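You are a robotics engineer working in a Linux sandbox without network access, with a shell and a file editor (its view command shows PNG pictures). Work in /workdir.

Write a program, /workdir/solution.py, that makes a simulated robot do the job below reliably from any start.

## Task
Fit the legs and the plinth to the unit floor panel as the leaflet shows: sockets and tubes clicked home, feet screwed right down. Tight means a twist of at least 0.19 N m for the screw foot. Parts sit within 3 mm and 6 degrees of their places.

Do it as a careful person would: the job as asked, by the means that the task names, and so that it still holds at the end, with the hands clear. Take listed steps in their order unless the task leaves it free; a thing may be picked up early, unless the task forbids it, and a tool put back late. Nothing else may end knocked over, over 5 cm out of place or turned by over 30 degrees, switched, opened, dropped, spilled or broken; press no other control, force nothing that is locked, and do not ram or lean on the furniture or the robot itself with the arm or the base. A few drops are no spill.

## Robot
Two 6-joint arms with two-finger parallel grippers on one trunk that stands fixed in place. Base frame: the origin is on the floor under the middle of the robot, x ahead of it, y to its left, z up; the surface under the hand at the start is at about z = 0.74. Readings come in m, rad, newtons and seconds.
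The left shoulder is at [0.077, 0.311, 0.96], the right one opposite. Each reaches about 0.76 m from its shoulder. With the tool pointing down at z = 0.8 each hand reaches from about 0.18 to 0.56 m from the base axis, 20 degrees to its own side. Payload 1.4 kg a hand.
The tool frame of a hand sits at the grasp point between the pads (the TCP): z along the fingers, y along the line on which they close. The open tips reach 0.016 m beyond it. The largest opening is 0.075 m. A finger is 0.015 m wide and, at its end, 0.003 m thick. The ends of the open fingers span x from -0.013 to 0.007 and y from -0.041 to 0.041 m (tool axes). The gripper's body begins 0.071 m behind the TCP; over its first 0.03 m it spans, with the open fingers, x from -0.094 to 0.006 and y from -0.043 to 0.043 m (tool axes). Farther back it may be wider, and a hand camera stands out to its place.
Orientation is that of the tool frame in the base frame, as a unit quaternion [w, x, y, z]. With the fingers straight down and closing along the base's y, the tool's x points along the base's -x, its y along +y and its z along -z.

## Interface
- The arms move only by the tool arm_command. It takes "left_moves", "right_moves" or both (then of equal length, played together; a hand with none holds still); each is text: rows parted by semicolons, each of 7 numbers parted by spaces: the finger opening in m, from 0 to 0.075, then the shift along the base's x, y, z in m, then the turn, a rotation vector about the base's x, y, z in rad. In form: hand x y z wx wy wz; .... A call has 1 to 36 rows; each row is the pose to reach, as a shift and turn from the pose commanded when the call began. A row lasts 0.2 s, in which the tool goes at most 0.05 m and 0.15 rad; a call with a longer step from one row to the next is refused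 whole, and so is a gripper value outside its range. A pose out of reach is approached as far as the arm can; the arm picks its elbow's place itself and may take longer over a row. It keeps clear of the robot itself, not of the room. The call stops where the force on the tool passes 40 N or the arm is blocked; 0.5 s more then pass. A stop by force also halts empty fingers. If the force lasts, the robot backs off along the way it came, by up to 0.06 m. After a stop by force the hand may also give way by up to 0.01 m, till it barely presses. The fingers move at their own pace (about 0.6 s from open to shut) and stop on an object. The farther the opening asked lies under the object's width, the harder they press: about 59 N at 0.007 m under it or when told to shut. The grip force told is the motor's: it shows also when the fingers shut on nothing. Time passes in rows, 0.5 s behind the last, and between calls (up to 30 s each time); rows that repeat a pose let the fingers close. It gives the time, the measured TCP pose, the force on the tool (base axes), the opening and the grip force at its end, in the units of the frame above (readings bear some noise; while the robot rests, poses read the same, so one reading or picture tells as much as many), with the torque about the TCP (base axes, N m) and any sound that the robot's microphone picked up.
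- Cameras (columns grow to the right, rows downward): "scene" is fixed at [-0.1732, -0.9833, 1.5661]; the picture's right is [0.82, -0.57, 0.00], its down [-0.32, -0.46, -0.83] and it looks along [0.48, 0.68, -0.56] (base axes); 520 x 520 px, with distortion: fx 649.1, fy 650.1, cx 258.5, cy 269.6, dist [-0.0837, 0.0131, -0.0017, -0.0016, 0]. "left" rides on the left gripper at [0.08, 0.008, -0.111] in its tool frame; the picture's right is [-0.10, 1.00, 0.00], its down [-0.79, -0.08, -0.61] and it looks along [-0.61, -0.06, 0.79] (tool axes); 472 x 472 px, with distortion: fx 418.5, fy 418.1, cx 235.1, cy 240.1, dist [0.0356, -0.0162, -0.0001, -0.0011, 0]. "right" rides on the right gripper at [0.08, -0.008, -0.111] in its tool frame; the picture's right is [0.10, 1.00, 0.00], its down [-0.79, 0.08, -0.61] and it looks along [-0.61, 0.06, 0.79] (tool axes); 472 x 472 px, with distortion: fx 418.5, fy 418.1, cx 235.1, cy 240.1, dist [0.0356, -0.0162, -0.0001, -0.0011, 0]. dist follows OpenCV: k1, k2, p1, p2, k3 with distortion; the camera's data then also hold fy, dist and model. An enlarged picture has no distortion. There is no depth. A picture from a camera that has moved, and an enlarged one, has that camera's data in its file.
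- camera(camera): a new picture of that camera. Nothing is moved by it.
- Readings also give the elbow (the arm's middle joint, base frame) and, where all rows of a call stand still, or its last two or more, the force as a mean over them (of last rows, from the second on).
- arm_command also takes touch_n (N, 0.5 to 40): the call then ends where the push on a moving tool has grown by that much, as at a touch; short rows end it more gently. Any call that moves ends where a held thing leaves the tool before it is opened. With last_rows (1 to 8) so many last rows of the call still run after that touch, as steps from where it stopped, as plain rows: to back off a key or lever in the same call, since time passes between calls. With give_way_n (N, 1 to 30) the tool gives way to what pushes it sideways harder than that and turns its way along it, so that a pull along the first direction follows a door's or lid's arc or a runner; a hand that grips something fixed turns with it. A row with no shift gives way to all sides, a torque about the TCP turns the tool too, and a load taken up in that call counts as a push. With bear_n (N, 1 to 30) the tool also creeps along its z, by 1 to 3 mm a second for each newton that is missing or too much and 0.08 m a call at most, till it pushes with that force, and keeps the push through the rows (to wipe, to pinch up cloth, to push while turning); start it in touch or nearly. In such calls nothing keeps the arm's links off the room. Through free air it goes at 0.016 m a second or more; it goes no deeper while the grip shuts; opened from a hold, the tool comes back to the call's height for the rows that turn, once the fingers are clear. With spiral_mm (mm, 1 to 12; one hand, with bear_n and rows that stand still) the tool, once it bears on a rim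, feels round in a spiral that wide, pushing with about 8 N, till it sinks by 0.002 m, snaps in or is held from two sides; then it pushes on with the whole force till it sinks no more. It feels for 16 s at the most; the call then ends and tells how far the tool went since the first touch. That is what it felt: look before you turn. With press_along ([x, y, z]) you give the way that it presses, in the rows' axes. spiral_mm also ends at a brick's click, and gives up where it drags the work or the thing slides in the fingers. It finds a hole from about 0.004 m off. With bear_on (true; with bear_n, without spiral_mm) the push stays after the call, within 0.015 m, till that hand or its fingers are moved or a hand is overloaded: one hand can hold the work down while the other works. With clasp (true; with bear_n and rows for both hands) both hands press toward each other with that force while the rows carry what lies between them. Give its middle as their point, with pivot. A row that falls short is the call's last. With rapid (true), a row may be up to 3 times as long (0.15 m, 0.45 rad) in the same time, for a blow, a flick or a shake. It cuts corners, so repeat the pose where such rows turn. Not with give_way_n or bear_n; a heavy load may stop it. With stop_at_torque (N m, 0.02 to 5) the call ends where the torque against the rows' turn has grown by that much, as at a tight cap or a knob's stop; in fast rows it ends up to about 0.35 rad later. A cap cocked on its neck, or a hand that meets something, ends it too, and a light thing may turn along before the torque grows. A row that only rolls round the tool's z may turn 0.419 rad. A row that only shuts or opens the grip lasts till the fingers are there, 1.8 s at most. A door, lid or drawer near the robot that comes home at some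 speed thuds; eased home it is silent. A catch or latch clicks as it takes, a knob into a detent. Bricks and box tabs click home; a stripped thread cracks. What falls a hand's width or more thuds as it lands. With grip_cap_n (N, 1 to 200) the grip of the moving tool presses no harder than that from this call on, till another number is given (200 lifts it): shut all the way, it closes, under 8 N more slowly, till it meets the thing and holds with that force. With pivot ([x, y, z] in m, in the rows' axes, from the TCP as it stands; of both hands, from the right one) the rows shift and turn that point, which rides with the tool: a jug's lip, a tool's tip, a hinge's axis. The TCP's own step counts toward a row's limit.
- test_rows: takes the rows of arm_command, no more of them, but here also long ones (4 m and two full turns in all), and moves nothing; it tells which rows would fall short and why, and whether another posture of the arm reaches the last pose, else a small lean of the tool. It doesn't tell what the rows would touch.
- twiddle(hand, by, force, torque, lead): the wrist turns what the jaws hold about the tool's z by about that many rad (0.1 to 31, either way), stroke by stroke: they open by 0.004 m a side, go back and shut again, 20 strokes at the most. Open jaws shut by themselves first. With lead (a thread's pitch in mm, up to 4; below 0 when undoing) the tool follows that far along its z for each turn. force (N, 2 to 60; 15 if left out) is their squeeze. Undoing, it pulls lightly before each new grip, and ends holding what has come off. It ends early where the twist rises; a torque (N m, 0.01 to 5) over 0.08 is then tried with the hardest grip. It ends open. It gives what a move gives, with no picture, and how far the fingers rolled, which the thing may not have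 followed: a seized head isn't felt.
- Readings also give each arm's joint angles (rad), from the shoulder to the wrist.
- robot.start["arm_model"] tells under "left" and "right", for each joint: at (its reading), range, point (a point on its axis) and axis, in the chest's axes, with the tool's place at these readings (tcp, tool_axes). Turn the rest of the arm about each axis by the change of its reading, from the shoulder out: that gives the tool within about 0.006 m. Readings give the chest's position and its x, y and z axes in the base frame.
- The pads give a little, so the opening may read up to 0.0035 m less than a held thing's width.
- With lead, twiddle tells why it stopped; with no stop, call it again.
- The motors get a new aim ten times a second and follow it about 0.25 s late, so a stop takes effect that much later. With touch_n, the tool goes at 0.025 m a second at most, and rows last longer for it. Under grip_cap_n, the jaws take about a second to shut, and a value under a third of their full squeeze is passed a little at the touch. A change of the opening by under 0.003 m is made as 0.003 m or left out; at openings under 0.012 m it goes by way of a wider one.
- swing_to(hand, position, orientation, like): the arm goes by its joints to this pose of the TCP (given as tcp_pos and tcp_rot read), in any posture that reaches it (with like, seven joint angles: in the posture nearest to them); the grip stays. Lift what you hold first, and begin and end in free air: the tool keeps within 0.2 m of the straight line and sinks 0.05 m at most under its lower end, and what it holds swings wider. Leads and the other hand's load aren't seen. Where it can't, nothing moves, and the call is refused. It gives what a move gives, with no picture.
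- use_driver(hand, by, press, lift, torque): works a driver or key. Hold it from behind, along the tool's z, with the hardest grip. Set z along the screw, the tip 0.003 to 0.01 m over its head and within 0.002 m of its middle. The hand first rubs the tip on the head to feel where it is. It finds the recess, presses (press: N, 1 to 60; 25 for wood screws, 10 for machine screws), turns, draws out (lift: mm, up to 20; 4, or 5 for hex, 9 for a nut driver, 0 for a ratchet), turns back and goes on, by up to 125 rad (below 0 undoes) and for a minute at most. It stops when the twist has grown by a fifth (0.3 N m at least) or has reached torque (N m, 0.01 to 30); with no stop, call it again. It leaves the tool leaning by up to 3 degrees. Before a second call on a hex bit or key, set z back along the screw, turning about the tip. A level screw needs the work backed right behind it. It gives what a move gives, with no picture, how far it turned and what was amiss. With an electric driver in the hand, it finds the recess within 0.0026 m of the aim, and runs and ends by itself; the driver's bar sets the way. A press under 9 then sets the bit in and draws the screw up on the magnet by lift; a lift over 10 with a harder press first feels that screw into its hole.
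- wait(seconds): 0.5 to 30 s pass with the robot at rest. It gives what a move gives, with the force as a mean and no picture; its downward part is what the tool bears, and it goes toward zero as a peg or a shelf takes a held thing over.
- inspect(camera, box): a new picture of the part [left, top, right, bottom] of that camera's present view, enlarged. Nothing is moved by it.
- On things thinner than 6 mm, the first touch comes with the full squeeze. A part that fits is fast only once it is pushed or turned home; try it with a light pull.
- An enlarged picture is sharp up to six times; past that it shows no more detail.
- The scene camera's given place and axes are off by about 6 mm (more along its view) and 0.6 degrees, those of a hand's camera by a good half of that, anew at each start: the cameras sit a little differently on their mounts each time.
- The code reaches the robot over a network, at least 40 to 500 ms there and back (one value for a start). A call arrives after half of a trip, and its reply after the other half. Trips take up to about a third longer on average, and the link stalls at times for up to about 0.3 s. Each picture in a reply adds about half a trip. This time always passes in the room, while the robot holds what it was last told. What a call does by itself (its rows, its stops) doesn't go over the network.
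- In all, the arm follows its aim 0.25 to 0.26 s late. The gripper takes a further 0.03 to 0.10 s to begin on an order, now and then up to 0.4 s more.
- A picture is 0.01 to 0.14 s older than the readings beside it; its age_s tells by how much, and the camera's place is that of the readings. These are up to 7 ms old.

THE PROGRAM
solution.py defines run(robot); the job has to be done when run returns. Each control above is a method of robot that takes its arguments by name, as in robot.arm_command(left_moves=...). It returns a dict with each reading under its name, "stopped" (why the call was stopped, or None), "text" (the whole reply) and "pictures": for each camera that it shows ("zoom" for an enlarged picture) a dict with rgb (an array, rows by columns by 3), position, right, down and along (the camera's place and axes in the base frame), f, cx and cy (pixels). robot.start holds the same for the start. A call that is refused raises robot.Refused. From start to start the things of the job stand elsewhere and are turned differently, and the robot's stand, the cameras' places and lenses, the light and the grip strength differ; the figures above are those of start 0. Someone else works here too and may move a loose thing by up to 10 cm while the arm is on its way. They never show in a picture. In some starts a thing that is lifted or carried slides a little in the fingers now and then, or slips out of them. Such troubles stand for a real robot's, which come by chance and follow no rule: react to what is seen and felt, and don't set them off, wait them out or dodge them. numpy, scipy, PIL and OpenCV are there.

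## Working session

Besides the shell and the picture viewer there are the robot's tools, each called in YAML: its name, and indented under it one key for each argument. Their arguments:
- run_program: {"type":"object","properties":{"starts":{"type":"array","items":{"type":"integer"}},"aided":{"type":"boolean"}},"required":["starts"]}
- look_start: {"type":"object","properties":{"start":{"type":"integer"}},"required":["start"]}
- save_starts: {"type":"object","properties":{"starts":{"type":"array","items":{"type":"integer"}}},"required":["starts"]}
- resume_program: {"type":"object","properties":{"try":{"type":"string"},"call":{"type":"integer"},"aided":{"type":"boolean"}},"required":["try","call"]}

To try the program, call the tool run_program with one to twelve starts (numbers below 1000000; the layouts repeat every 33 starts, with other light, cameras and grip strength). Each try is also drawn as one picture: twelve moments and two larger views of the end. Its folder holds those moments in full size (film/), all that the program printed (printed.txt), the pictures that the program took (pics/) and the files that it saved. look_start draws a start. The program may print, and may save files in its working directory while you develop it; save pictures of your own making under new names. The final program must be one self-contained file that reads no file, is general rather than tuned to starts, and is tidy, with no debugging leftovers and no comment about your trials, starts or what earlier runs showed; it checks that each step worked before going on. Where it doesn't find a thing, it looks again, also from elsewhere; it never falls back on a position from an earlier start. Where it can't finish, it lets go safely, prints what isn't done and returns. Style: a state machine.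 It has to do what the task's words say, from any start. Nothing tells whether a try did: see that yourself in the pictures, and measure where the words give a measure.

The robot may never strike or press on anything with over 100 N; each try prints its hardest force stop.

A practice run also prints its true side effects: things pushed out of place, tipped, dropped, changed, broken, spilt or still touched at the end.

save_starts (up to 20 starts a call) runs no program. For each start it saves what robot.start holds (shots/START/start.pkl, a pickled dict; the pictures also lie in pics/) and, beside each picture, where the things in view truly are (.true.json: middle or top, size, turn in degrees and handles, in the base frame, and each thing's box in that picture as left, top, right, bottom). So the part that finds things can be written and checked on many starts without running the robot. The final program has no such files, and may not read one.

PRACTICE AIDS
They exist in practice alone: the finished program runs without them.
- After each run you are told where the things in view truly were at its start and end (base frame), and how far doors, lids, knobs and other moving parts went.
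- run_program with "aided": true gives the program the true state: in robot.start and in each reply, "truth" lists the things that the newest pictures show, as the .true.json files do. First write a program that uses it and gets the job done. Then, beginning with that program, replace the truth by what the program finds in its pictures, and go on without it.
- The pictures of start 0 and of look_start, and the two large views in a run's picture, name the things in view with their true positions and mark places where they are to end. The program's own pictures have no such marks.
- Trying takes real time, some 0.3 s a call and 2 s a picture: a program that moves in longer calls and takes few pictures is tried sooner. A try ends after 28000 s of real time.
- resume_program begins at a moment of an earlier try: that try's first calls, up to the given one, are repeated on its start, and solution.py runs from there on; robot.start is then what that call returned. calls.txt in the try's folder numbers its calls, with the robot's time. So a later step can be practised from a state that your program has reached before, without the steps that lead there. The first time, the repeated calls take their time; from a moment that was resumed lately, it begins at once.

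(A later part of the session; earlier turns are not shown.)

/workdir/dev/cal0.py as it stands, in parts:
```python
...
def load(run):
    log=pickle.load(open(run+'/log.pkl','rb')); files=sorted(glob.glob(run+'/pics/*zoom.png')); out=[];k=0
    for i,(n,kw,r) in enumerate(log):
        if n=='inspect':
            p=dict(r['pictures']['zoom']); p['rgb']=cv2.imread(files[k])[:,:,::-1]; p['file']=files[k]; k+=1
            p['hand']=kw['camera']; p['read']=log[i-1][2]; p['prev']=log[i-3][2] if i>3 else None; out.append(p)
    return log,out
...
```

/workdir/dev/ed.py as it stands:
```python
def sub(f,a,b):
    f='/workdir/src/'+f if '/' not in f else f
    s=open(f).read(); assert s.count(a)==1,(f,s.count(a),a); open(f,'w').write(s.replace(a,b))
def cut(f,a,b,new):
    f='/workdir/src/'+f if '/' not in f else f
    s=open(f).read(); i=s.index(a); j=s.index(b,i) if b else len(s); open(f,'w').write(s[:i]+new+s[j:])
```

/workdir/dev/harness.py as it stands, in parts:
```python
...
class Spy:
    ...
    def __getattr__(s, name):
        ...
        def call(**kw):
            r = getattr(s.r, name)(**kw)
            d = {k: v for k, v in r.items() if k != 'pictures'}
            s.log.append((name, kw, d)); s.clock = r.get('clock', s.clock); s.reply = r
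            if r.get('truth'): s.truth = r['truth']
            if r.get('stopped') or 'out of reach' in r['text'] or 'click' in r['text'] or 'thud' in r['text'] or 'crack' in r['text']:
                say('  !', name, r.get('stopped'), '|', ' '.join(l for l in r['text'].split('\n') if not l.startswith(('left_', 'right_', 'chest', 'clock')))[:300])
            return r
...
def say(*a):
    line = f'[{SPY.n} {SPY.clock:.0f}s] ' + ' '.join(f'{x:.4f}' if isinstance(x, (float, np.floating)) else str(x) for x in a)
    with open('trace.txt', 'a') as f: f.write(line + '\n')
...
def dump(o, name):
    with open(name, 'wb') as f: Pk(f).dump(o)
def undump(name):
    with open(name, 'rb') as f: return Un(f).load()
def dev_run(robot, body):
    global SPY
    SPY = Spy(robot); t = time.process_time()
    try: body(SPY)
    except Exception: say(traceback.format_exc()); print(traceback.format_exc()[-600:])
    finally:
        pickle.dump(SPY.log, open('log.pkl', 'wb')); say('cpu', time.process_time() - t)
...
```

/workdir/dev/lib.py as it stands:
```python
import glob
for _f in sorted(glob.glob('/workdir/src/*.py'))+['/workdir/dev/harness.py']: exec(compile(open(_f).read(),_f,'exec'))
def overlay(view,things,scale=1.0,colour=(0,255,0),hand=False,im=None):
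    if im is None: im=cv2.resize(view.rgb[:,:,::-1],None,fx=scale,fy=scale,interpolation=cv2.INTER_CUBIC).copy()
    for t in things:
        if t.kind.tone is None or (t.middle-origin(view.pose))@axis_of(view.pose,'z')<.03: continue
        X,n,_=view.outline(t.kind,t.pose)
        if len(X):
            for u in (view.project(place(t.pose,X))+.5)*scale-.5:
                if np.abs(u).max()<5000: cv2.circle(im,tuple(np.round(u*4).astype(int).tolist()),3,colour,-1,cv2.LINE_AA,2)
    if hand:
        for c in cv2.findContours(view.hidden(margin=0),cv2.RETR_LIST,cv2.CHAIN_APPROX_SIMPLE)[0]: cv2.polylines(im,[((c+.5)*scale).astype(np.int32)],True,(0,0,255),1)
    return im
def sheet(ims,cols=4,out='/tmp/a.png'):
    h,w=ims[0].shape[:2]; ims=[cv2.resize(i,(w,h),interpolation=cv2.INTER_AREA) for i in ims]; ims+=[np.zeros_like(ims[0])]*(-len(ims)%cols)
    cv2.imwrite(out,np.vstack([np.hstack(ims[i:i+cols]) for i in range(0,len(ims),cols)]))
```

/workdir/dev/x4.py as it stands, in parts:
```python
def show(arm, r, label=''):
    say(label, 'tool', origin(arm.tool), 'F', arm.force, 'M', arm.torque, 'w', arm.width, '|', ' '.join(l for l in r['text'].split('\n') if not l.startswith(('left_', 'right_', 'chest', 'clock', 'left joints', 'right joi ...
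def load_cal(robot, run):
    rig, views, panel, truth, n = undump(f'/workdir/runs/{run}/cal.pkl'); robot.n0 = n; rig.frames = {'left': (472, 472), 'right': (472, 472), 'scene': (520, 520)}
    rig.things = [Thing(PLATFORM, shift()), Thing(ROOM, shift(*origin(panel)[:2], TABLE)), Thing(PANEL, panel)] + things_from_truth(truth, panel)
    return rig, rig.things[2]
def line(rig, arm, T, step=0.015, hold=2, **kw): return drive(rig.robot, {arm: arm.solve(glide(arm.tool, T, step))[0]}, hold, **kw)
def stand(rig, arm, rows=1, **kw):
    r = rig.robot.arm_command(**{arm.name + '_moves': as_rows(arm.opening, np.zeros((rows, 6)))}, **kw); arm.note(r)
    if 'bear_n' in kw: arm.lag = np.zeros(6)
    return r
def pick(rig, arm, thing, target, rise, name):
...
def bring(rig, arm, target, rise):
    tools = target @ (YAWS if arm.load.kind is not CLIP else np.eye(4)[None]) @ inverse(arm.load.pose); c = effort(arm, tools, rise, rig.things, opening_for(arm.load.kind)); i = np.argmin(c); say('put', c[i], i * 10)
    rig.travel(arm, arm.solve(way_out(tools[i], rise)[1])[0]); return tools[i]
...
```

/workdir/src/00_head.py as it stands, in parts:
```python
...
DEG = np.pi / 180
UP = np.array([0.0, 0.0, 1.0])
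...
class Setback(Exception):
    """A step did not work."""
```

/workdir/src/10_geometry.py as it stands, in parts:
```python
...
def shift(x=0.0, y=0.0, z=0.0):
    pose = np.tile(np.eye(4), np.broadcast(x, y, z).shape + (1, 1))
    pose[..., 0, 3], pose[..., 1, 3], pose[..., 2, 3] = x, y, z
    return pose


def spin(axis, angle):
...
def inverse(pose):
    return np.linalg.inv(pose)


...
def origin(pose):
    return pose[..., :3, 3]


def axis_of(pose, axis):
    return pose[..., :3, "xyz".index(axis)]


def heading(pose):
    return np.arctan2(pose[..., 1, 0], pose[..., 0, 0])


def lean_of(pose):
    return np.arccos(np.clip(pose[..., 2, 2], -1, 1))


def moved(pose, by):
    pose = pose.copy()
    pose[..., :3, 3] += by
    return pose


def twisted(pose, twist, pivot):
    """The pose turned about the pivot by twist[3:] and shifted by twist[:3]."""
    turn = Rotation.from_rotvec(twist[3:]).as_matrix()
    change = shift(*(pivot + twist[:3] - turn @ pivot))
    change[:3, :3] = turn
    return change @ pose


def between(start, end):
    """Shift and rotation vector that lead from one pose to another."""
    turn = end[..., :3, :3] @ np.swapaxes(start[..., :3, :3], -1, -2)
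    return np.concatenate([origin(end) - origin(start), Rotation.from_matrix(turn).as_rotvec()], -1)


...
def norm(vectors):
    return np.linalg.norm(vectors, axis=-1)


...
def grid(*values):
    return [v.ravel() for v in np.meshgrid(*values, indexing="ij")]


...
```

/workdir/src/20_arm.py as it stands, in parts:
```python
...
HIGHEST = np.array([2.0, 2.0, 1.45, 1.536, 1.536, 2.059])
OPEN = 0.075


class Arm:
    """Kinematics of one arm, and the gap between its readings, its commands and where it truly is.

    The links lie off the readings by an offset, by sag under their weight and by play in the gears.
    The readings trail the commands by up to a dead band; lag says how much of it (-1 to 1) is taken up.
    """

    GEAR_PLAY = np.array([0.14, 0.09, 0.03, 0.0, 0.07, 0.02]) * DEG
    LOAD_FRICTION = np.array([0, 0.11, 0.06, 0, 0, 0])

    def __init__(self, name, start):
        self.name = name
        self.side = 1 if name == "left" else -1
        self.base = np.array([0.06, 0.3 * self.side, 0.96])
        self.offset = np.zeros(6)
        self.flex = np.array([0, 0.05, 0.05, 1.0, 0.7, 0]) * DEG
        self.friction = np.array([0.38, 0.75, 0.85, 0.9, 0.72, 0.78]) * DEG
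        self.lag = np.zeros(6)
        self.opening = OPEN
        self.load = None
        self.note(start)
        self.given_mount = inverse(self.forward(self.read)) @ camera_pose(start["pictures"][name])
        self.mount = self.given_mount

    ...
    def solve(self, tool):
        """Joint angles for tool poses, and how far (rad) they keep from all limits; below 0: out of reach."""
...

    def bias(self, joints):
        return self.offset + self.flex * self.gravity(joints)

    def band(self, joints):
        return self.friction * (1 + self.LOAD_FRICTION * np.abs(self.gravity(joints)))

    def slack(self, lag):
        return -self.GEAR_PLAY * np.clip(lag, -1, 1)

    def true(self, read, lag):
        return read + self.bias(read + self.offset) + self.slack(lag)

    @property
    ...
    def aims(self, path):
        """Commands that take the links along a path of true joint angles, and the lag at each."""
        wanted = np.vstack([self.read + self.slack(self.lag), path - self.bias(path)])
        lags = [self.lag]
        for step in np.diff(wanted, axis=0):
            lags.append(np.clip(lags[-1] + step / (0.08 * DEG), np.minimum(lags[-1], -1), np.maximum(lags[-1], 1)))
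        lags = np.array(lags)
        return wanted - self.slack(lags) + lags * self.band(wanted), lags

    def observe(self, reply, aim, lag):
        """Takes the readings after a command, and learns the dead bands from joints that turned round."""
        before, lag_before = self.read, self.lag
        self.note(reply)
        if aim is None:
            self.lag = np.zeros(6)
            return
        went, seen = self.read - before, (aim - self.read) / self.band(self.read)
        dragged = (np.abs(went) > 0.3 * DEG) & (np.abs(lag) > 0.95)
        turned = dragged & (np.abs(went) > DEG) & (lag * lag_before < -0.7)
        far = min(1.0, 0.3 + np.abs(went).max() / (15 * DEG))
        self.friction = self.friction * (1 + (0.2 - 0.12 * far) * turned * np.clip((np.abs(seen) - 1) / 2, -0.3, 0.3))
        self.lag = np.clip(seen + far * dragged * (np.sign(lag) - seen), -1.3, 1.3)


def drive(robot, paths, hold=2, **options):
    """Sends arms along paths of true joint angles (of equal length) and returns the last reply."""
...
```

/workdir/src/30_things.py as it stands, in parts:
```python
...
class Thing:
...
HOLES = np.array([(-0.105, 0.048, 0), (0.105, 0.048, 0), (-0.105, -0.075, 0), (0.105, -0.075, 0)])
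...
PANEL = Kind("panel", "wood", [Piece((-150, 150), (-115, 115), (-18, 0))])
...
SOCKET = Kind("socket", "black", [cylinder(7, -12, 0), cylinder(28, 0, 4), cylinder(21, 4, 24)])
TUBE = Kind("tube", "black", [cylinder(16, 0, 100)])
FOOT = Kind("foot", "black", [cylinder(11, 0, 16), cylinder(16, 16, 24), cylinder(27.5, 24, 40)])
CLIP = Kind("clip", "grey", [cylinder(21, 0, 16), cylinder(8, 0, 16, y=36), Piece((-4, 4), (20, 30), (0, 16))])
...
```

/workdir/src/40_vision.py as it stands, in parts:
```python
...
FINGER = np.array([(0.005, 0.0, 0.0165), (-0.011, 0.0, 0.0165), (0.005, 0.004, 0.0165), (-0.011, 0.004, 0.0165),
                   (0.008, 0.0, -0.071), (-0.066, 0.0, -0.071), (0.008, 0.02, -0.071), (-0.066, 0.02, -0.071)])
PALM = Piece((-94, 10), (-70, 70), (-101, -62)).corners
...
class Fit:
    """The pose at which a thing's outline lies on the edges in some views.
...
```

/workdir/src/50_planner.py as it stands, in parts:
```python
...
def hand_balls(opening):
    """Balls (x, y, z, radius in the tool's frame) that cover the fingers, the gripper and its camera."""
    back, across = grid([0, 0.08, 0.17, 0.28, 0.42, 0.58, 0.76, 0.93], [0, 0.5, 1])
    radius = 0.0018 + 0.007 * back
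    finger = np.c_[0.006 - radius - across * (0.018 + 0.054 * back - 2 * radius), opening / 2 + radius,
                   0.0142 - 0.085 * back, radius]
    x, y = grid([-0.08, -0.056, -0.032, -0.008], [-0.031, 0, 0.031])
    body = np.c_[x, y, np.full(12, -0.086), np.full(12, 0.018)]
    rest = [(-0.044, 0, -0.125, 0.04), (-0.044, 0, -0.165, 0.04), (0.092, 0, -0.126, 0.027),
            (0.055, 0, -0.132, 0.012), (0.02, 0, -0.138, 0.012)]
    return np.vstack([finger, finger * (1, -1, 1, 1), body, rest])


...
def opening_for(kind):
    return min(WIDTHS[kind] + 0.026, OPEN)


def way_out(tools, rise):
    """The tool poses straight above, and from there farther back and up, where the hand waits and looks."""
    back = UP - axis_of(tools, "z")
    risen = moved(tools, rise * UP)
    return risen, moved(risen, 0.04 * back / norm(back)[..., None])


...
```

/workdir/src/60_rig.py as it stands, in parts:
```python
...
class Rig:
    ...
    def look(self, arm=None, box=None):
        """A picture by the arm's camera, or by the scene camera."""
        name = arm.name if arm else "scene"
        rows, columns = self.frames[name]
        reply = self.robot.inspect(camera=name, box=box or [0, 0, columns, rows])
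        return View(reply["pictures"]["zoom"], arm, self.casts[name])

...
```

```bash
cd /workdir
python3 - <<'E'
import sys; sys.path.insert(0,'dev')
from ed import *
f='20_arm.py'
sub(f,"OPEN = 0.075\n","STIFFNESS = np.array([80.0, 80.0, 80.0, 10.0, 10.0, 10.0])\nOPEN = 0.075\n")
sub(f,"""    The readings trail the commands by up to a dead band; lag says how much of it (-1 to 1) is taken up.
""","""    The readings trail the commands by up to a dead band; lag says how much of it (-1 to 1) is taken up, and more
    than that is a push on something. push is the force and torque that the tool is to put on what it touches.
""")
sub(f,"self.flex = np.array([0, 0.05, 0.05, 1.0, 0.7, 0]) * DEG","self.flex = np.array([0.05, 0.05, 0.05, 1.0, 0.7, 0.7]) * DEG")
sub(f,"        self.load = None\n","        self.load = None\n        self.push = None\n")
sub(f,"""    def bias(self, joints):""","""    def moments(self, joints, push):
        \"\"\"The joint torques that make the tool push with a force and a torque.\"\"\"
        links = self.links(joints)
        return np.stack([np.sum(axis_of(link, axis) * (np.cross(origin(links[-1]) - origin(link), push[:3]) + push[3:]), -1)
                         for link, axis in zip(links, "zyyyzx")], -1)

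    def bias(self, joints):""")
sub(f,"""        return read + self.bias(read + self.offset) + self.slack(lag)
""","""        strain = self.flex * STIFFNESS * self.band(read) * (lag - np.clip(lag, -1.3, 1.3))
        return read + self.bias(read + self.offset) + self.slack(lag) - strain
""")
cut(f,"        wanted = np.vstack([self.read + self.slack","    def observe",'''        joints = np.vstack([self.joints, path])
        wanted = joints - self.bias(joints)
        lags = [np.clip(self.lag, -1.3, 1.3)]
        for step in np.diff(wanted, axis=0):
            lags.append(np.clip(lags[-1] + step / (0.08 * DEG), np.minimum(lags[-1], -1), np.maximum(lags[-1], 1)))
        lags = np.array(lags)
        aims = wanted - self.slack(lags) + lags * self.band(wanted)
        if self.push is not None:
            aims += (1 / STIFFNESS + self.flex) * self.moments(joints, self.push)
        aims[0] = self.read + self.lag * self.band(self.read)
        return aims, lags

''')
sub(f,"""        dragged = (np.abs(went)""","""        if self.push is not None:
            self.lag = seen
            return
        dragged = (np.abs(went)""")
f='40_vision.py'
sub(f,"(0.008, 0.02, -0.071), (-0.066, 0.02, -0.071)","(0.008, 0.028, -0.071), (-0.066, 0.028, -0.071)")
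f='50_planner.py'
sub(f,"""    x, y = grid([-0.08, -0.056""","""    finger = np.vstack([finger, finger[back > 0.4] + np.outer(back[back > 0.4], (0, 0.01, 0, 0))])
    x, y = grid([-0.08, -0.056""")
E
cat > dev/x7.py <<'E'
SEAT = {SOCKET: (0.0, 0.012), TUBE: (0.004, 0.020), CLIP: (0.024, 0.080), FOOT: (0.088, 0.016)}
def flat(pose):
    return shift(*origin(pose)) @ spin('z', heading(pose))
def sight(rig, arm, panel, base, name):
    v = rig.look(arm); load = Thing(arm.load.kind, v.tool @ arm.load.pose)
    f = Fit([v], load.kind, load.pose, [0.003] * 3 + [0.04] * 3, (8, 4, 2, 2), [base] if base else [])
    d = between(load.pose, f.pose); load.pose = f.pose; arm.load.pose = inverse(v.tool) @ f.pose
    legs = [t for t in rig.things if getattr(t, 'rel', None) is not None]
    g = Fit([v], PANEL, panel.pose, [0.01, 0.01, 0.001, 0.003, 0.003, 0.04], (24, 12, 8, 5, 3, 2), [load] + legs); e = between(panel.pose, g.pose)
    panel.pose = g.pose
    for t in legs: t.pose = panel.pose @ t.rel
    say(' sight hand', (d * 1e3).round(1), f.matched, round(f.share, 2), 'panel', (e * 1e3).round(1), g.matched, round(g.share, 2))
    off = np.zeros(3)
    if base:
        h = Fit([v], base.kind, base.pose, [0.003, 0.003, 0.0015, 0.005, 0.005, 0], (8, 4, 2, 2), [load] + [t for t in legs if t is not base]); off = origin(h.pose) - origin(base.pose)
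        say('  base', (between(base.pose, h.pose) * 1e3).round(1), h.matched, round(h.share, 2), (h.doubt * 1e3).round(2))
    dump((v, load, Thing(PANEL, panel.pose), [Thing(t.kind, moved(t.pose, off)) for t in legs]), f'{name}.pkl')
    return off
def upright(arm, tool, where):
    """tool pose near the given one that puts the load upright at where"""
    part = tool @ arm.load.pose
    turn = np.cross(axis_of(part, 'z'), UP)
    return twisted(tool, np.r_[where - origin(part), turn], origin(part))
def mate(rig, arm, panel, hole, base, name, trials=0):
    kind = arm.load.kind; height, depth = SEAT[kind]; rng = np.random.default_rng(1)
    seat = lambda: panel.pose @ shift(*HOLES[hole]) @ shift(z=height)
    T = bring(rig, arm, seat(), depth + 0.008)
    line(rig, arm, moved(T, (depth + 0.022) * UP)); off = sight(rig, arm, panel, base, name + '_a')
    fix = np.zeros(3)
    for k in range(12 + trials):
        goal = origin(seat()) + off; T = upright(arm, T, goal); jit = np.r_[rng.normal(0, 0.002, 2), 0] * (k < trials)
        top = moved(T, (depth + 0.008) * UP + fix + jit); line(rig, arm, top, 0.01)
        m0 = origin(arm.tool @ arm.load.pose) - goal
        arm.push = np.zeros(6); r = line(rig, arm, moved(top, -0.017 * UP), 0.004)
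        miss = origin(arm.tool @ arm.load.pose) - goal; sunk = depth - miss[2]
        say('peck', k, 'top', (m0 * 1e3).round(1), 'end', (miss[:2] * 1e3).round(1), 'sunk', round(sunk * 1e3, 1), 'F', arm.force, 'lean', round(lean_of(arm.tool @ arm.load.pose) / DEG, 1))
        if sunk > 0.0045 and k >= trials: break
        line(rig, arm, moved(upright(arm, T, goal + miss), 0.009 * UP + sunk * UP), 0.005); arm.push = None
        if k >= trials: fix[:2] -= 0.5 * miss[:2]
        if k % 3 == 2: line(rig, arm, moved(T, (depth + 0.022) * UP)); off = sight(rig, arm, panel, base, name + f'_{k}')
    else: raise Setback('no hole')
    T = upright(arm, T, goal + miss * (1, 1, 0)); show(arm, line(rig, arm, T, 0.005), 'down')
    for f in (10, 15, 20, 25, 30):
        F = -f * UP; arm.push = np.r_[F, np.cross(goal - origin(T), F)]; r = drive(rig.robot, {arm: arm.solve(T)[0]})
        say(' press', f, ((origin(arm.tool @ arm.load.pose) - goal) * 1e3).round(1), 'lean', round(lean_of(arm.tool @ arm.load.pose) / DEG, 1), 'F', arm.force, arm.torque, 'snap' in r['text'])
        if 'heard' in r['text']: say(r['text'].split('\n')[-1]); break
    arm.push = np.zeros(6); r = drive(rig.robot, {arm: arm.solve(T)[0]})
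    say(' unload', ((origin(arm.tool @ arm.load.pose) - goal) * 1e3).round(1), arm.force); sight(rig, arm, panel, base, name + '_z')
    arm.opening = opening_for(kind); stand(rig, arm); arm.push = None; arm.load = None
    line(rig, arm, way_out(T, 0.02)[0]); line(rig, arm, way_out(T, 0.02)[1]); rig.look(arm); say([(t['name'], t['centre'], t['yaw'], t['tilt']) for t in rig.robot.truth if 'panel' in t['name'] or norm(t['centre'][:2] - goal[:2]) < 0.03])
    thing = Thing(kind, seat()); thing.rel = inverse(panel.pose) @ thing.pose; rig.things.append(thing); return thing
def body(robot):
    rig, panel = load_cal(robot, '012_start0'); made = {}
    for arm in rig.arms: arm.push = None; arm.flex[[0, 5]] = 0.05 * DEG, 0.7 * DEG
    for hole in (0, 1, 2, 3):
        arm = rig.arms[1 - hole % 2]
        thing = min((t for t in rig.things if t.kind is SOCKET and not hasattr(t, 'rel')), key=lambda t: norm(t.middle - arm.base))
        pick(rig, arm, thing, panel.pose @ shift(*HOLES[hole]), 0.02, f's{hole}')
        made[hole] = mate(rig, arm, panel, hole, None, f's{hole}', 12 if hole in (0, 3) else 0)
    dump((rig, panel, made, robot.n), 'state.pkl')
def run(robot): dev_run(robot, body)
E
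sed -i "s/or 'click' in r\['text'\] or 'thud' in r\['text'\] or 'crack' in r\['text'\]/or 'heard' in r['text']/" dev/harness.py
dev/build.sh x4.py x7.py
```

```text
(no output)
```

resume_program:
  try: "012_start0"
  call: 83
  aided: true

```text
start 0: the program ran to its end; ended at 457 s after 201 calls; force stops 0; side effects: none; picture: runs/018_start0/film.png
truly, at the start (base frame, m): unit floor panel middle [0.501, -0.015, 0.749], turned -88.0 degrees; plinth clip middle [0.542, 0.445, 0.748], turned -51.0 degrees; plinth clip middle [0.399, -0.47, 0.748], turned 49.0 degrees; short navy plinth middle [0.702, -0.009, 0.805], turned -85.0 degrees; leg socket middle [0.483, 0.308, 0.768], turned -93.0 degrees; leg tube middle [0.37, 0.21, 0.756], turned 180.0 degrees; screw foot middle [0.657, 0.243, 0.76], turned 87.0 degrees; leg socket middle [0.472, -0.235, 0.768], turned -90.0 degrees; leg tube middle [0.346, -0.135, 0.756], turned -103.0 degrees; screw foot middle [0.539, -0.442, 0.76], turned -22.0 degrees; leg socket middle [0.479, 0.22, 0.768], turned -93.0 degrees; leg tube middle [0.369, 0.306, 0.756], turned -60.0 degrees; screw foot middle [0.35, 0.388, 0.76], turned -84.0 degrees; leg socket middle [0.472, -0.323, 0.768], turned -90.0 degrees; leg tube middle [0.352, -0.299, 0.756], turned -131.0 degrees; screw foot middle [0.651, -0.26, 0.76], turned -146.0 degrees
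truly, at the end (base frame, m): unit floor panel middle [0.501, -0.015, 0.749], turned -88.0 degrees; plinth clip middle [0.399, -0.47, 0.748], turned 49.0 degrees; short navy plinth middle [0.702, -0.009, 0.805], turned -85.0 degrees; screw foot middle [0.657, 0.243, 0.76], turned 87.0 degrees; leg socket middle [0.429, -0.123, 0.764], turned -80.0 degrees; leg tube middle [0.346, -0.135, 0.756], turned -103.0 degrees; screw foot middle [0.539, -0.442, 0.76], turned -22.0 degrees; leg socket middle [0.423, 0.087, 0.764], turned -107.0 degrees; leg tube middle [0.369, 0.306, 0.756], turned -60.0 degrees; screw foot middle [0.35, 0.388, 0.76], turned -84.0 degrees; leg socket middle [0.551, -0.119, 0.764], turned -68.0 degrees; leg tube middle [0.352, -0.299, 0.756], turned -131.0 degrees; screw foot middle [0.651, -0.26, 0.76], turned -146.0 degrees; leg parts holder middle [0.516, -0.279, 0.751], turned -90.0 degrees; plinth holder middle [0.716, -0.008, 0.754], turned -85.0 degrees; leg parts holder middle [0.525, 0.263, 0.751], turned -93.0 degrees
```

```bash
cd /workdir; cut -c1-260 $(ls -d runs/0*|tail -1)/trace.txt | grep -v "miss\|shut\|lifted"
```

```text
[83 126s] pick s0 0.3830 yaw 90 tilt 20.0000
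[86 135s] fit [-0.1257  3.2705 -2.7389] 93 0.9490
[91 144s] inhand [-0.2916 -0.8253  0.1551  5.8283 36.2302  2.9539] 82 0.9318 [ 0.3912  0.1099  0.3349 11.0307  9.7811 32.513 ]
[91 144s] put 0.2307 340
[94 148s]  sight hand [-0.1  0.1  0.1  3.6  1.5  5.5] 74 0.8400 panel [-2.9  0.7 -0.1 -0.1  0.4 -3.8] 30 0.9400
[96 152s] peck 0 top [ 1.8  1.5 22.1] end [-0.2  2.4] sunk 2.1000 F [ 2.1 -1.   6.8] lean 0.4000
[99 158s] peck 1 top [ 1.2  1.2 19.6] end [0.2 0. ] sunk 2.6000 F [-0.3  1.5  5.5] lean 0.2000
[102 163s] peck 2 top [ 1.9  1.7 19.2] end [1.3 0.2] sunk 1.1000 F [-0.6 -0.7  5.2] lean 0.1000
[105 167s]  sight hand [-0.1  0.1  0.1  6.   3.2  4.2] 78 0.8900 panel [-1.  -0.3 -0.2 -0.2  0.6 -1.4] 33 0.9700
[107 171s] peck 3 top [-1.3  1.1 22.4] end [0.1 0.5] sunk 0.5000 F [ 1.2 -0.1  4.3] lean 0.6000
[110 176s] peck 4 top [ 2.3 -0.3 21.8] end [ 2.5 -1.8] sunk 2.8000 F [-0.3  0.2  3. ] lean 0.6000
[113 181s] peck 5 top [ 0.1  0.2 20.5] end [0.8 0.8] sunk 0.7000 F [ 1.1 -1.   4.7] lean 0.6000
[116 184s]  sight hand [-0.1  0.   0.   0.7  8.3  8.2] 74 0.8400 panel [ 0.3 -0.2 -0.2 -0.2  0.4  0.3] 28 1.0000
[118 188s] peck 6 top [-1.1  1.6 20.6] end [ 1.  -1.4] sunk 2.6000 F [1.5 0.3 2.6] lean 1.1000
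[121 193s] peck 7 top [-2.7  1.1 17.7] end [-1.1 -0.5] sunk 1.4000 F [ 0.7 -1.5  4.2] lean 0.4000
[124 198s] peck 8 top [ 1.2 -0.8 25.9] end [-1.9  0.1] sunk 1.5000 F [-1.9 -0.1  4.7] lean 0.2000
[127 202s]  sight hand [-0.  -0.   0.   1.   1.6  2.2] 74 0.8400 panel [-0.2 -0.4  0.   0.   0.1 -1.5] 30 1.0000
[129 206s] peck 9 top [-3.8 -4.3 20.4] end [-2.3 -2.6] sunk 1.0000 F [ 1.8 -1.1  5.8] lean 0.3000
[132 212s] peck 10 top [-1.2 -2.7 24.2] end [-3.6 -2.1] sunk 1.2000 F [-1.4 -0.4  6.3] lean 0.5000
[135 217s] peck 11 top [ 1.5  1.1 23.5] end [ 3.1 -0.1] sunk 10.3000 F [ 1.  -2.2  2. ] lean 0.4000
[138 221s]  sight hand [-0.2  0.1  0.1  1.3  9.9  3.5] 75 0.8600 panel [-0.2  0.6  0.1  0.   0.2  0.1] 39 1.0000
[140 225s] peck 12 top [ 0.2 -0.  21.4] end [-0.9  0.8] sunk 1.3000 F [-1.   0.3  9.8] lean 0.3000
[143 230s] peck 13 top [-0.6 -0.7 19.8] end [ 1.6 -1.4] sunk 8.4000 F [-0.8  2.1  1.7] lean 0.3000
[144 232s] down tool [0.5426 0.0856 0.7917] F [-8.   3.1  2.3] M [0.04 0.06 0.03] w 0.0407 | 
[145 233s]  press 10 [ 3.7 -3.3  1.2] lean 0.6000 F [-4.2  2.5 11.1] [ 0.06  0.04 -0.03] False
[146 235s]  press 15 [ 4.  -2.3  1.6] lean 0.7000 F [-0.6 -0.1 16.5] [ 0.1   0.05 -0.07] False
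[147 236s]   ! arm_command None | left joints allow a turn about the tool's z of: [2.094, -1.92] heard: snap
[147 236s]  press 20 [ 4.9 -2.5  0.7] lean 0.4000 F [-3.   0.9 20.8] [ 0.   -0.31 -0.04] True
[147 236s] heard: snap
[148 238s]  unload [ 3.3 -1.4 -1.5] [ 7.9 -5.  -1.8]
[149 238s]  sight hand [-0.8  0.4  0.1 14.3 36.4 -0.5] 80 0.9100 panel [-0.2 -0.  -0.  -0.   0.   3.5] 11 0.5500
[153 244s] [('unit floor panel', [0.502, -0.015, 0.749], -88.0, 0), ('leg socket', [0.545, 0.091, 0.764], -108.0, 0)]
[153 244s] pick s1 0.3147 yaw 90 tilt 15.0000
[156 251s] fit [-0.3095 -1.737  -2.5272] 102 0.9808
[161 259s] inhand [-0.7422  0.0236  0.8061 -6.8963 35.5913  3.8557] 91 0.9891 [ 0.2945  0.0879  0.2985 12.4433 10.8619 30.5851]
[161 259s] put 0.1881 20
[164 264s]  sight hand [-0.1 -0.1  0.1 -3.4  2.8 -0.4] 83 0.9000 panel [ 0.4 -2.2 -0.  -1.  -0.   3.7] 30 0.9100
[166 268s] peck 0 top [ 0.1 -0.1 20. ] end [-2.  -1.2] sunk 1.8000 F [-0.8 -1.5  4.9] lean 0.1000
[169 273s] peck 1 top [ 2.3  0.2 22.9] end [-0.3 -0.8] sunk 1.7000 F [3.3 1.  6.9] lean 0.3000
[172 278s] peck 2 top [-0.8 -0.5 17.4] end [1.8 1.5] sunk 3.1000 F [ 1.  -0.6  4.3] lean 0.4000
[175 282s]  sight hand [-0.1 -0.   0.1 -0.1  0.6 -0.1] 82 0.8900 panel [-1.3  1.1  0.5 -0.5 -0.9  3.1] 24 1.0000
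[177 286s] peck 3 top [ 0.3  0.7 20.2] end [-1.4  0.2] sunk 1.6000 F [ 0.8 -0.7  4.9] lean 0.1000
[180 292s] peck 4 top [ 2.2  1.1 22.5] end [1.7 0.8] sunk 5.9000 F [0.3 0.2 2.5] lean 0.3000
[181 293s] down tool [ 0.547  -0.1276  0.7884] F [-5.9 -1.6  2.1] M [-0.16  0.01  0.04] w 0.0407 | 
[182 295s]  press 10 [ 2.5  0.3 -1.7] lean 0.1000 F [-3.  -1.1 11.6] [-0.12 -0.03  0.04] False
[183 296s]  press 15 [ 2.5  2.1 -0.6] lean 0.5000 F [ 4.3  2.  11.4] [-0.19  0.02  0.04] False
[184 298s]   ! arm_command None | right joints allow a turn about the tool's z of: [2.094, -1.92] heard: snap
[184 298s]  press 20 [ 3.8  1.6 -2. ] lean 0.3000 F [-4.6  0.3 21.4] [-0.12 -0.31  0.09] True
[184 298s] heard: snap
[185 300s]  unload [ 2.6  1.2 -2.6] [ 9.2  4.  -1.3]
[186 300s]  sight hand [ -0.7  -0.4   0.1 -15.5  29.6   2.1] 91 1.0000 panel [-0.4  0.7 -0.  -1.6 -0.  -4.7] 32 0.9700
[190 305s] [('unit floor panel', [0.501, -0.015, 0.749], -88.0, 0), ('leg socket', [0.552, -0.119, 0.764], -68.0, 0)]
[190 305s] pick s2 0.1360 yaw 80 tilt 5.0000
[193 312s] fit [-0.2235  1.9256 -2.7341] 91 0.9681
[198 321s] inhand [ 0.2756 -0.1664 -0.1232 15.4956 31.423  -5.1675] 74 0.8916 [ 0.2345  0.1158  0.3281 19.9095 18.8869 31.91  ]
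[198 321s] put 0.0664 340
[201 325s]  sight hand [-0.1  0.  -0.  -2.1  5.6 -3.8] 81 0.9800 panel [ 5.   0.1  0.   0.   0.  -3. ] 21 0.8800
[203 329s] peck 0 top [ 2.3  3.4 20.8] end [0.4 3.7] sunk 2.1000 F [0.3 1.  5.2] lean 0.3000
[206 334s] peck 1 top [-1.4  1.3 20.8] end [-0.  -2.1] sunk 10.1000 F [0.6 0.6 1.4] lean 0.1000
[207 336s] down tool [0.4232 0.0822 0.79  ] F [ 1.1 -0.1  2.1] M [-0.02  0.09  0.02] w 0.0400 | 
[208 337s]  press 10 [-0.3 -2.8 -0.8] lean 0.1000 F [ 0.9 -1.7 12.8] [0.17 0.06 0.02] False
[209 338s]  press 15 [ 0.5 -2.8 -0.7] lean 0.2000 F [-2.9  0.8 15.9] [ 0.03 -0.04  0.04] False
[210 340s]   ! arm_command None | left joints allow a turn about the tool's z of: [2.094, -2.094] heard: snap
[210 340s]  press 20 [ 0.9 -2.9 -1.4] lean 0.3000 F [ 2.  -2.4 19.5] [ 0.31 -0.1  -0.03] True
[210 340s] heard: snap
[211 341s]  unload [-0.1 -1.7 -3. ] [-3.6  0.6 -2.9]
[212 341s]  sight hand [-0.8  0.4  0.4 16.7 33.9  1. ] 82 0.9800 panel [-1.8 -0.  -0.  -0.  -0.   0.6] 18 0.9000
[216 346s] [('unit floor panel', [0.501, -0.015, 0.749], -88.0, 0), ('leg socket', [0.423, 0.087, 0.764], -107.0, 0)]
[216 346s] pick s3 0.1213 yaw 100 tilt 5.0000
[219 354s] fit [-0.7454 -1.2227 -2.2123] 97 0.9700
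[224 362s] inhand [ -0.1038  -0.5145  -0.257  -10.0038  34.8922  -5.0775] 81 0.8804 [ 0.1946  0.0957  0.2796 19.329  18.4428 30.3428]
[224 362s] put 0.0625 10
[227 366s]  sight hand [-0.1 -0.   0.1 -5.5  4.1 -1.1] 91 0.9900 panel [ 1.2 -0.1 -0.3  0.   0.4  1.4] 51 0.9600
[229 370s] peck 0 top [ 2.   1.2 22. ] end [-1.2  1.4] sunk 8.3000 F [1.3 0.4 2.6] lean 0.1000
[232 376s] peck 1 top [ 1.6 -2.1 21.3] end [-0.1 -2.3] sunk 2.0000 F [-0.8  0.5  5.3] lean 0.2000
[235 381s] peck 2 top [ 2.2  2.2 22.1] end [-0.5  0.1] sunk 10.3000 F [1.4 0.6 1.3] lean 0.4000
[238 384s]  sight hand [ 0.   0.  -0.   1.  -0.4 -2. ] 90 0.9800 panel [-0.9  0.  -0.5  0.2  0.6  3.1] 57 0.9800
[240 388s] peck 3 top [-2.2 -0.5 19.2] end [-0.5  1.6] sunk 7.8000 F [1.4 0.5 1.9] lean 0.3000
[243 394s] peck 4 top [-1.1  2.2 21.9] end [ 0.7 -0.2] sunk 9.3000 F [-0.2  2.   2.2] lean 0.2000
[246 400s] peck 5 top [ 2.9  2.  23. ] end [-0.   0.8] sunk 9.4000 F [-0.5 -1.   1.7] lean 0.4000
[249 403s]  sight hand [-0.1  0.1 -0.1  4.2  3.1 -2.2] 90 0.9800 panel [-0.2 -0.2 -0.  -0.2  0.1 -0.1] 59 0.9800
[251 407s] peck 6 top [-1.5 -1.  20. ] end [0.1 1.1] sunk 6.7000 F [0.9 0.9 2.1] lean 0.6000
[254 412s] peck 7 top [-0.4  2.6 20.7] end [0.1 1.7] sunk 7.1000 F [-0.1  0.7  1.5] lean 0.3000
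[257 418s] peck 8 top [ 0.6  0.7 21.4] end [ 0.8 -0. ] sunk 7.7000 F [-0.2  1.9  1.4] lean 0.3000
[260 421s]  sight hand [-0.  -0.1  0.1 -2.2 -0.6 -1.1] 88 0.9600 panel [-0.4  0.9  0.1  0.3  0.2  0.1] 56 0.9700
[262 425s] peck 9 top [-1.5  0.6 21.9] end [-2.2 -0.7] sunk 1.9000 F [-1.3  0.3  6.4] lean 0.2000
[265 431s] peck 10 top [ 3.1  1.1 23.2] end [ 0.2 -0.9] sunk 10.6000 F [0.2 0.3 1.4] lean 0.1000
[268 436s] peck 11 top [ 1.8  0.4 20.1] end [1.4 1.1] sunk 2.6000 F [-0.3 -0.7  6.2] lean 0.4000
[271 439s]  sight hand [ 0.1 -0.   0.1 -0.2 -3.   0.6] 91 0.9900 panel [ 0.1 -0.7  0.  -0.4 -0.1 -0.3] 58 1.0000
[273 443s] peck 12 top [-0.4  1.  19.1] end [0.6 0.9] sunk 9.5000 F [-0.7  0.7  2.5] lean 0.3000
[274 444s] down tool [ 0.426  -0.1287  0.7898] F [-8.3 -4.2  0.4] M [-0.01 -0.03  0.05] w 0.0400 | 
[275 446s]  press 10 [ 0.4  1.1 -0.4] lean 0.1000 F [-4.7 -2.9 11. ] [-0.13  0.02  0.07] False
[276 447s]  press 15 [ 1.2  1.5 -0.8] lean 0.1000 F [ 2.6  2.1 13. ] [-0.12  0.05  0.02] False
[277 449s]  press 20 [ 0.9  1.2 -1.1] lean 0.3000 F [ 2.7  2.8 16. ] [-0.12 -0.01 -0.03] False
[278 450s]   ! arm_command None | right joints allow a turn about the tool's z of: [2.094, -2.094] heard: snap
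[278 450s]  press 25 [ 2.9  2.  -1.4] lean 0.1000 F [-2.1  0.2 26.7] [-0.06 -0.22  0.1 ] True
[278 450s] heard: snap
[279 452s]  unload [ 1.4  0.7 -2.6] [ 5.   5.4 -1.5]
[280 452s]  sight hand [ -0.7  -0.4   0.3 -13.8  25.8  -4.9] 91 1.0000 panel [ 0.1  0.1  0.  -0.2 -0.  -2.7] 37 0.9700
[284 456s] [('unit floor panel', [0.501, -0.015, 0.749], -88.0, 0), ('leg socket', [0.429, -0.123, 0.764], -80.0, 0)]
[284 456s] cpu 3.2172
```

```bash
cd /workdir; cat > /tmp/v.py <<'E'
exec(open('/workdir/dev/lib.py').read())
ims=[]
for n in ('s0_a','s0_z','s3_a'):
    v,l,p,legs=undump(f'runs/018_start0/{n}.pkl'); ims.append(overlay(v,[l,p]+legs,1.3,hand=True))
sheet(ims,3)
E
python3 /tmp/v.py
```

```text
(no output)
```

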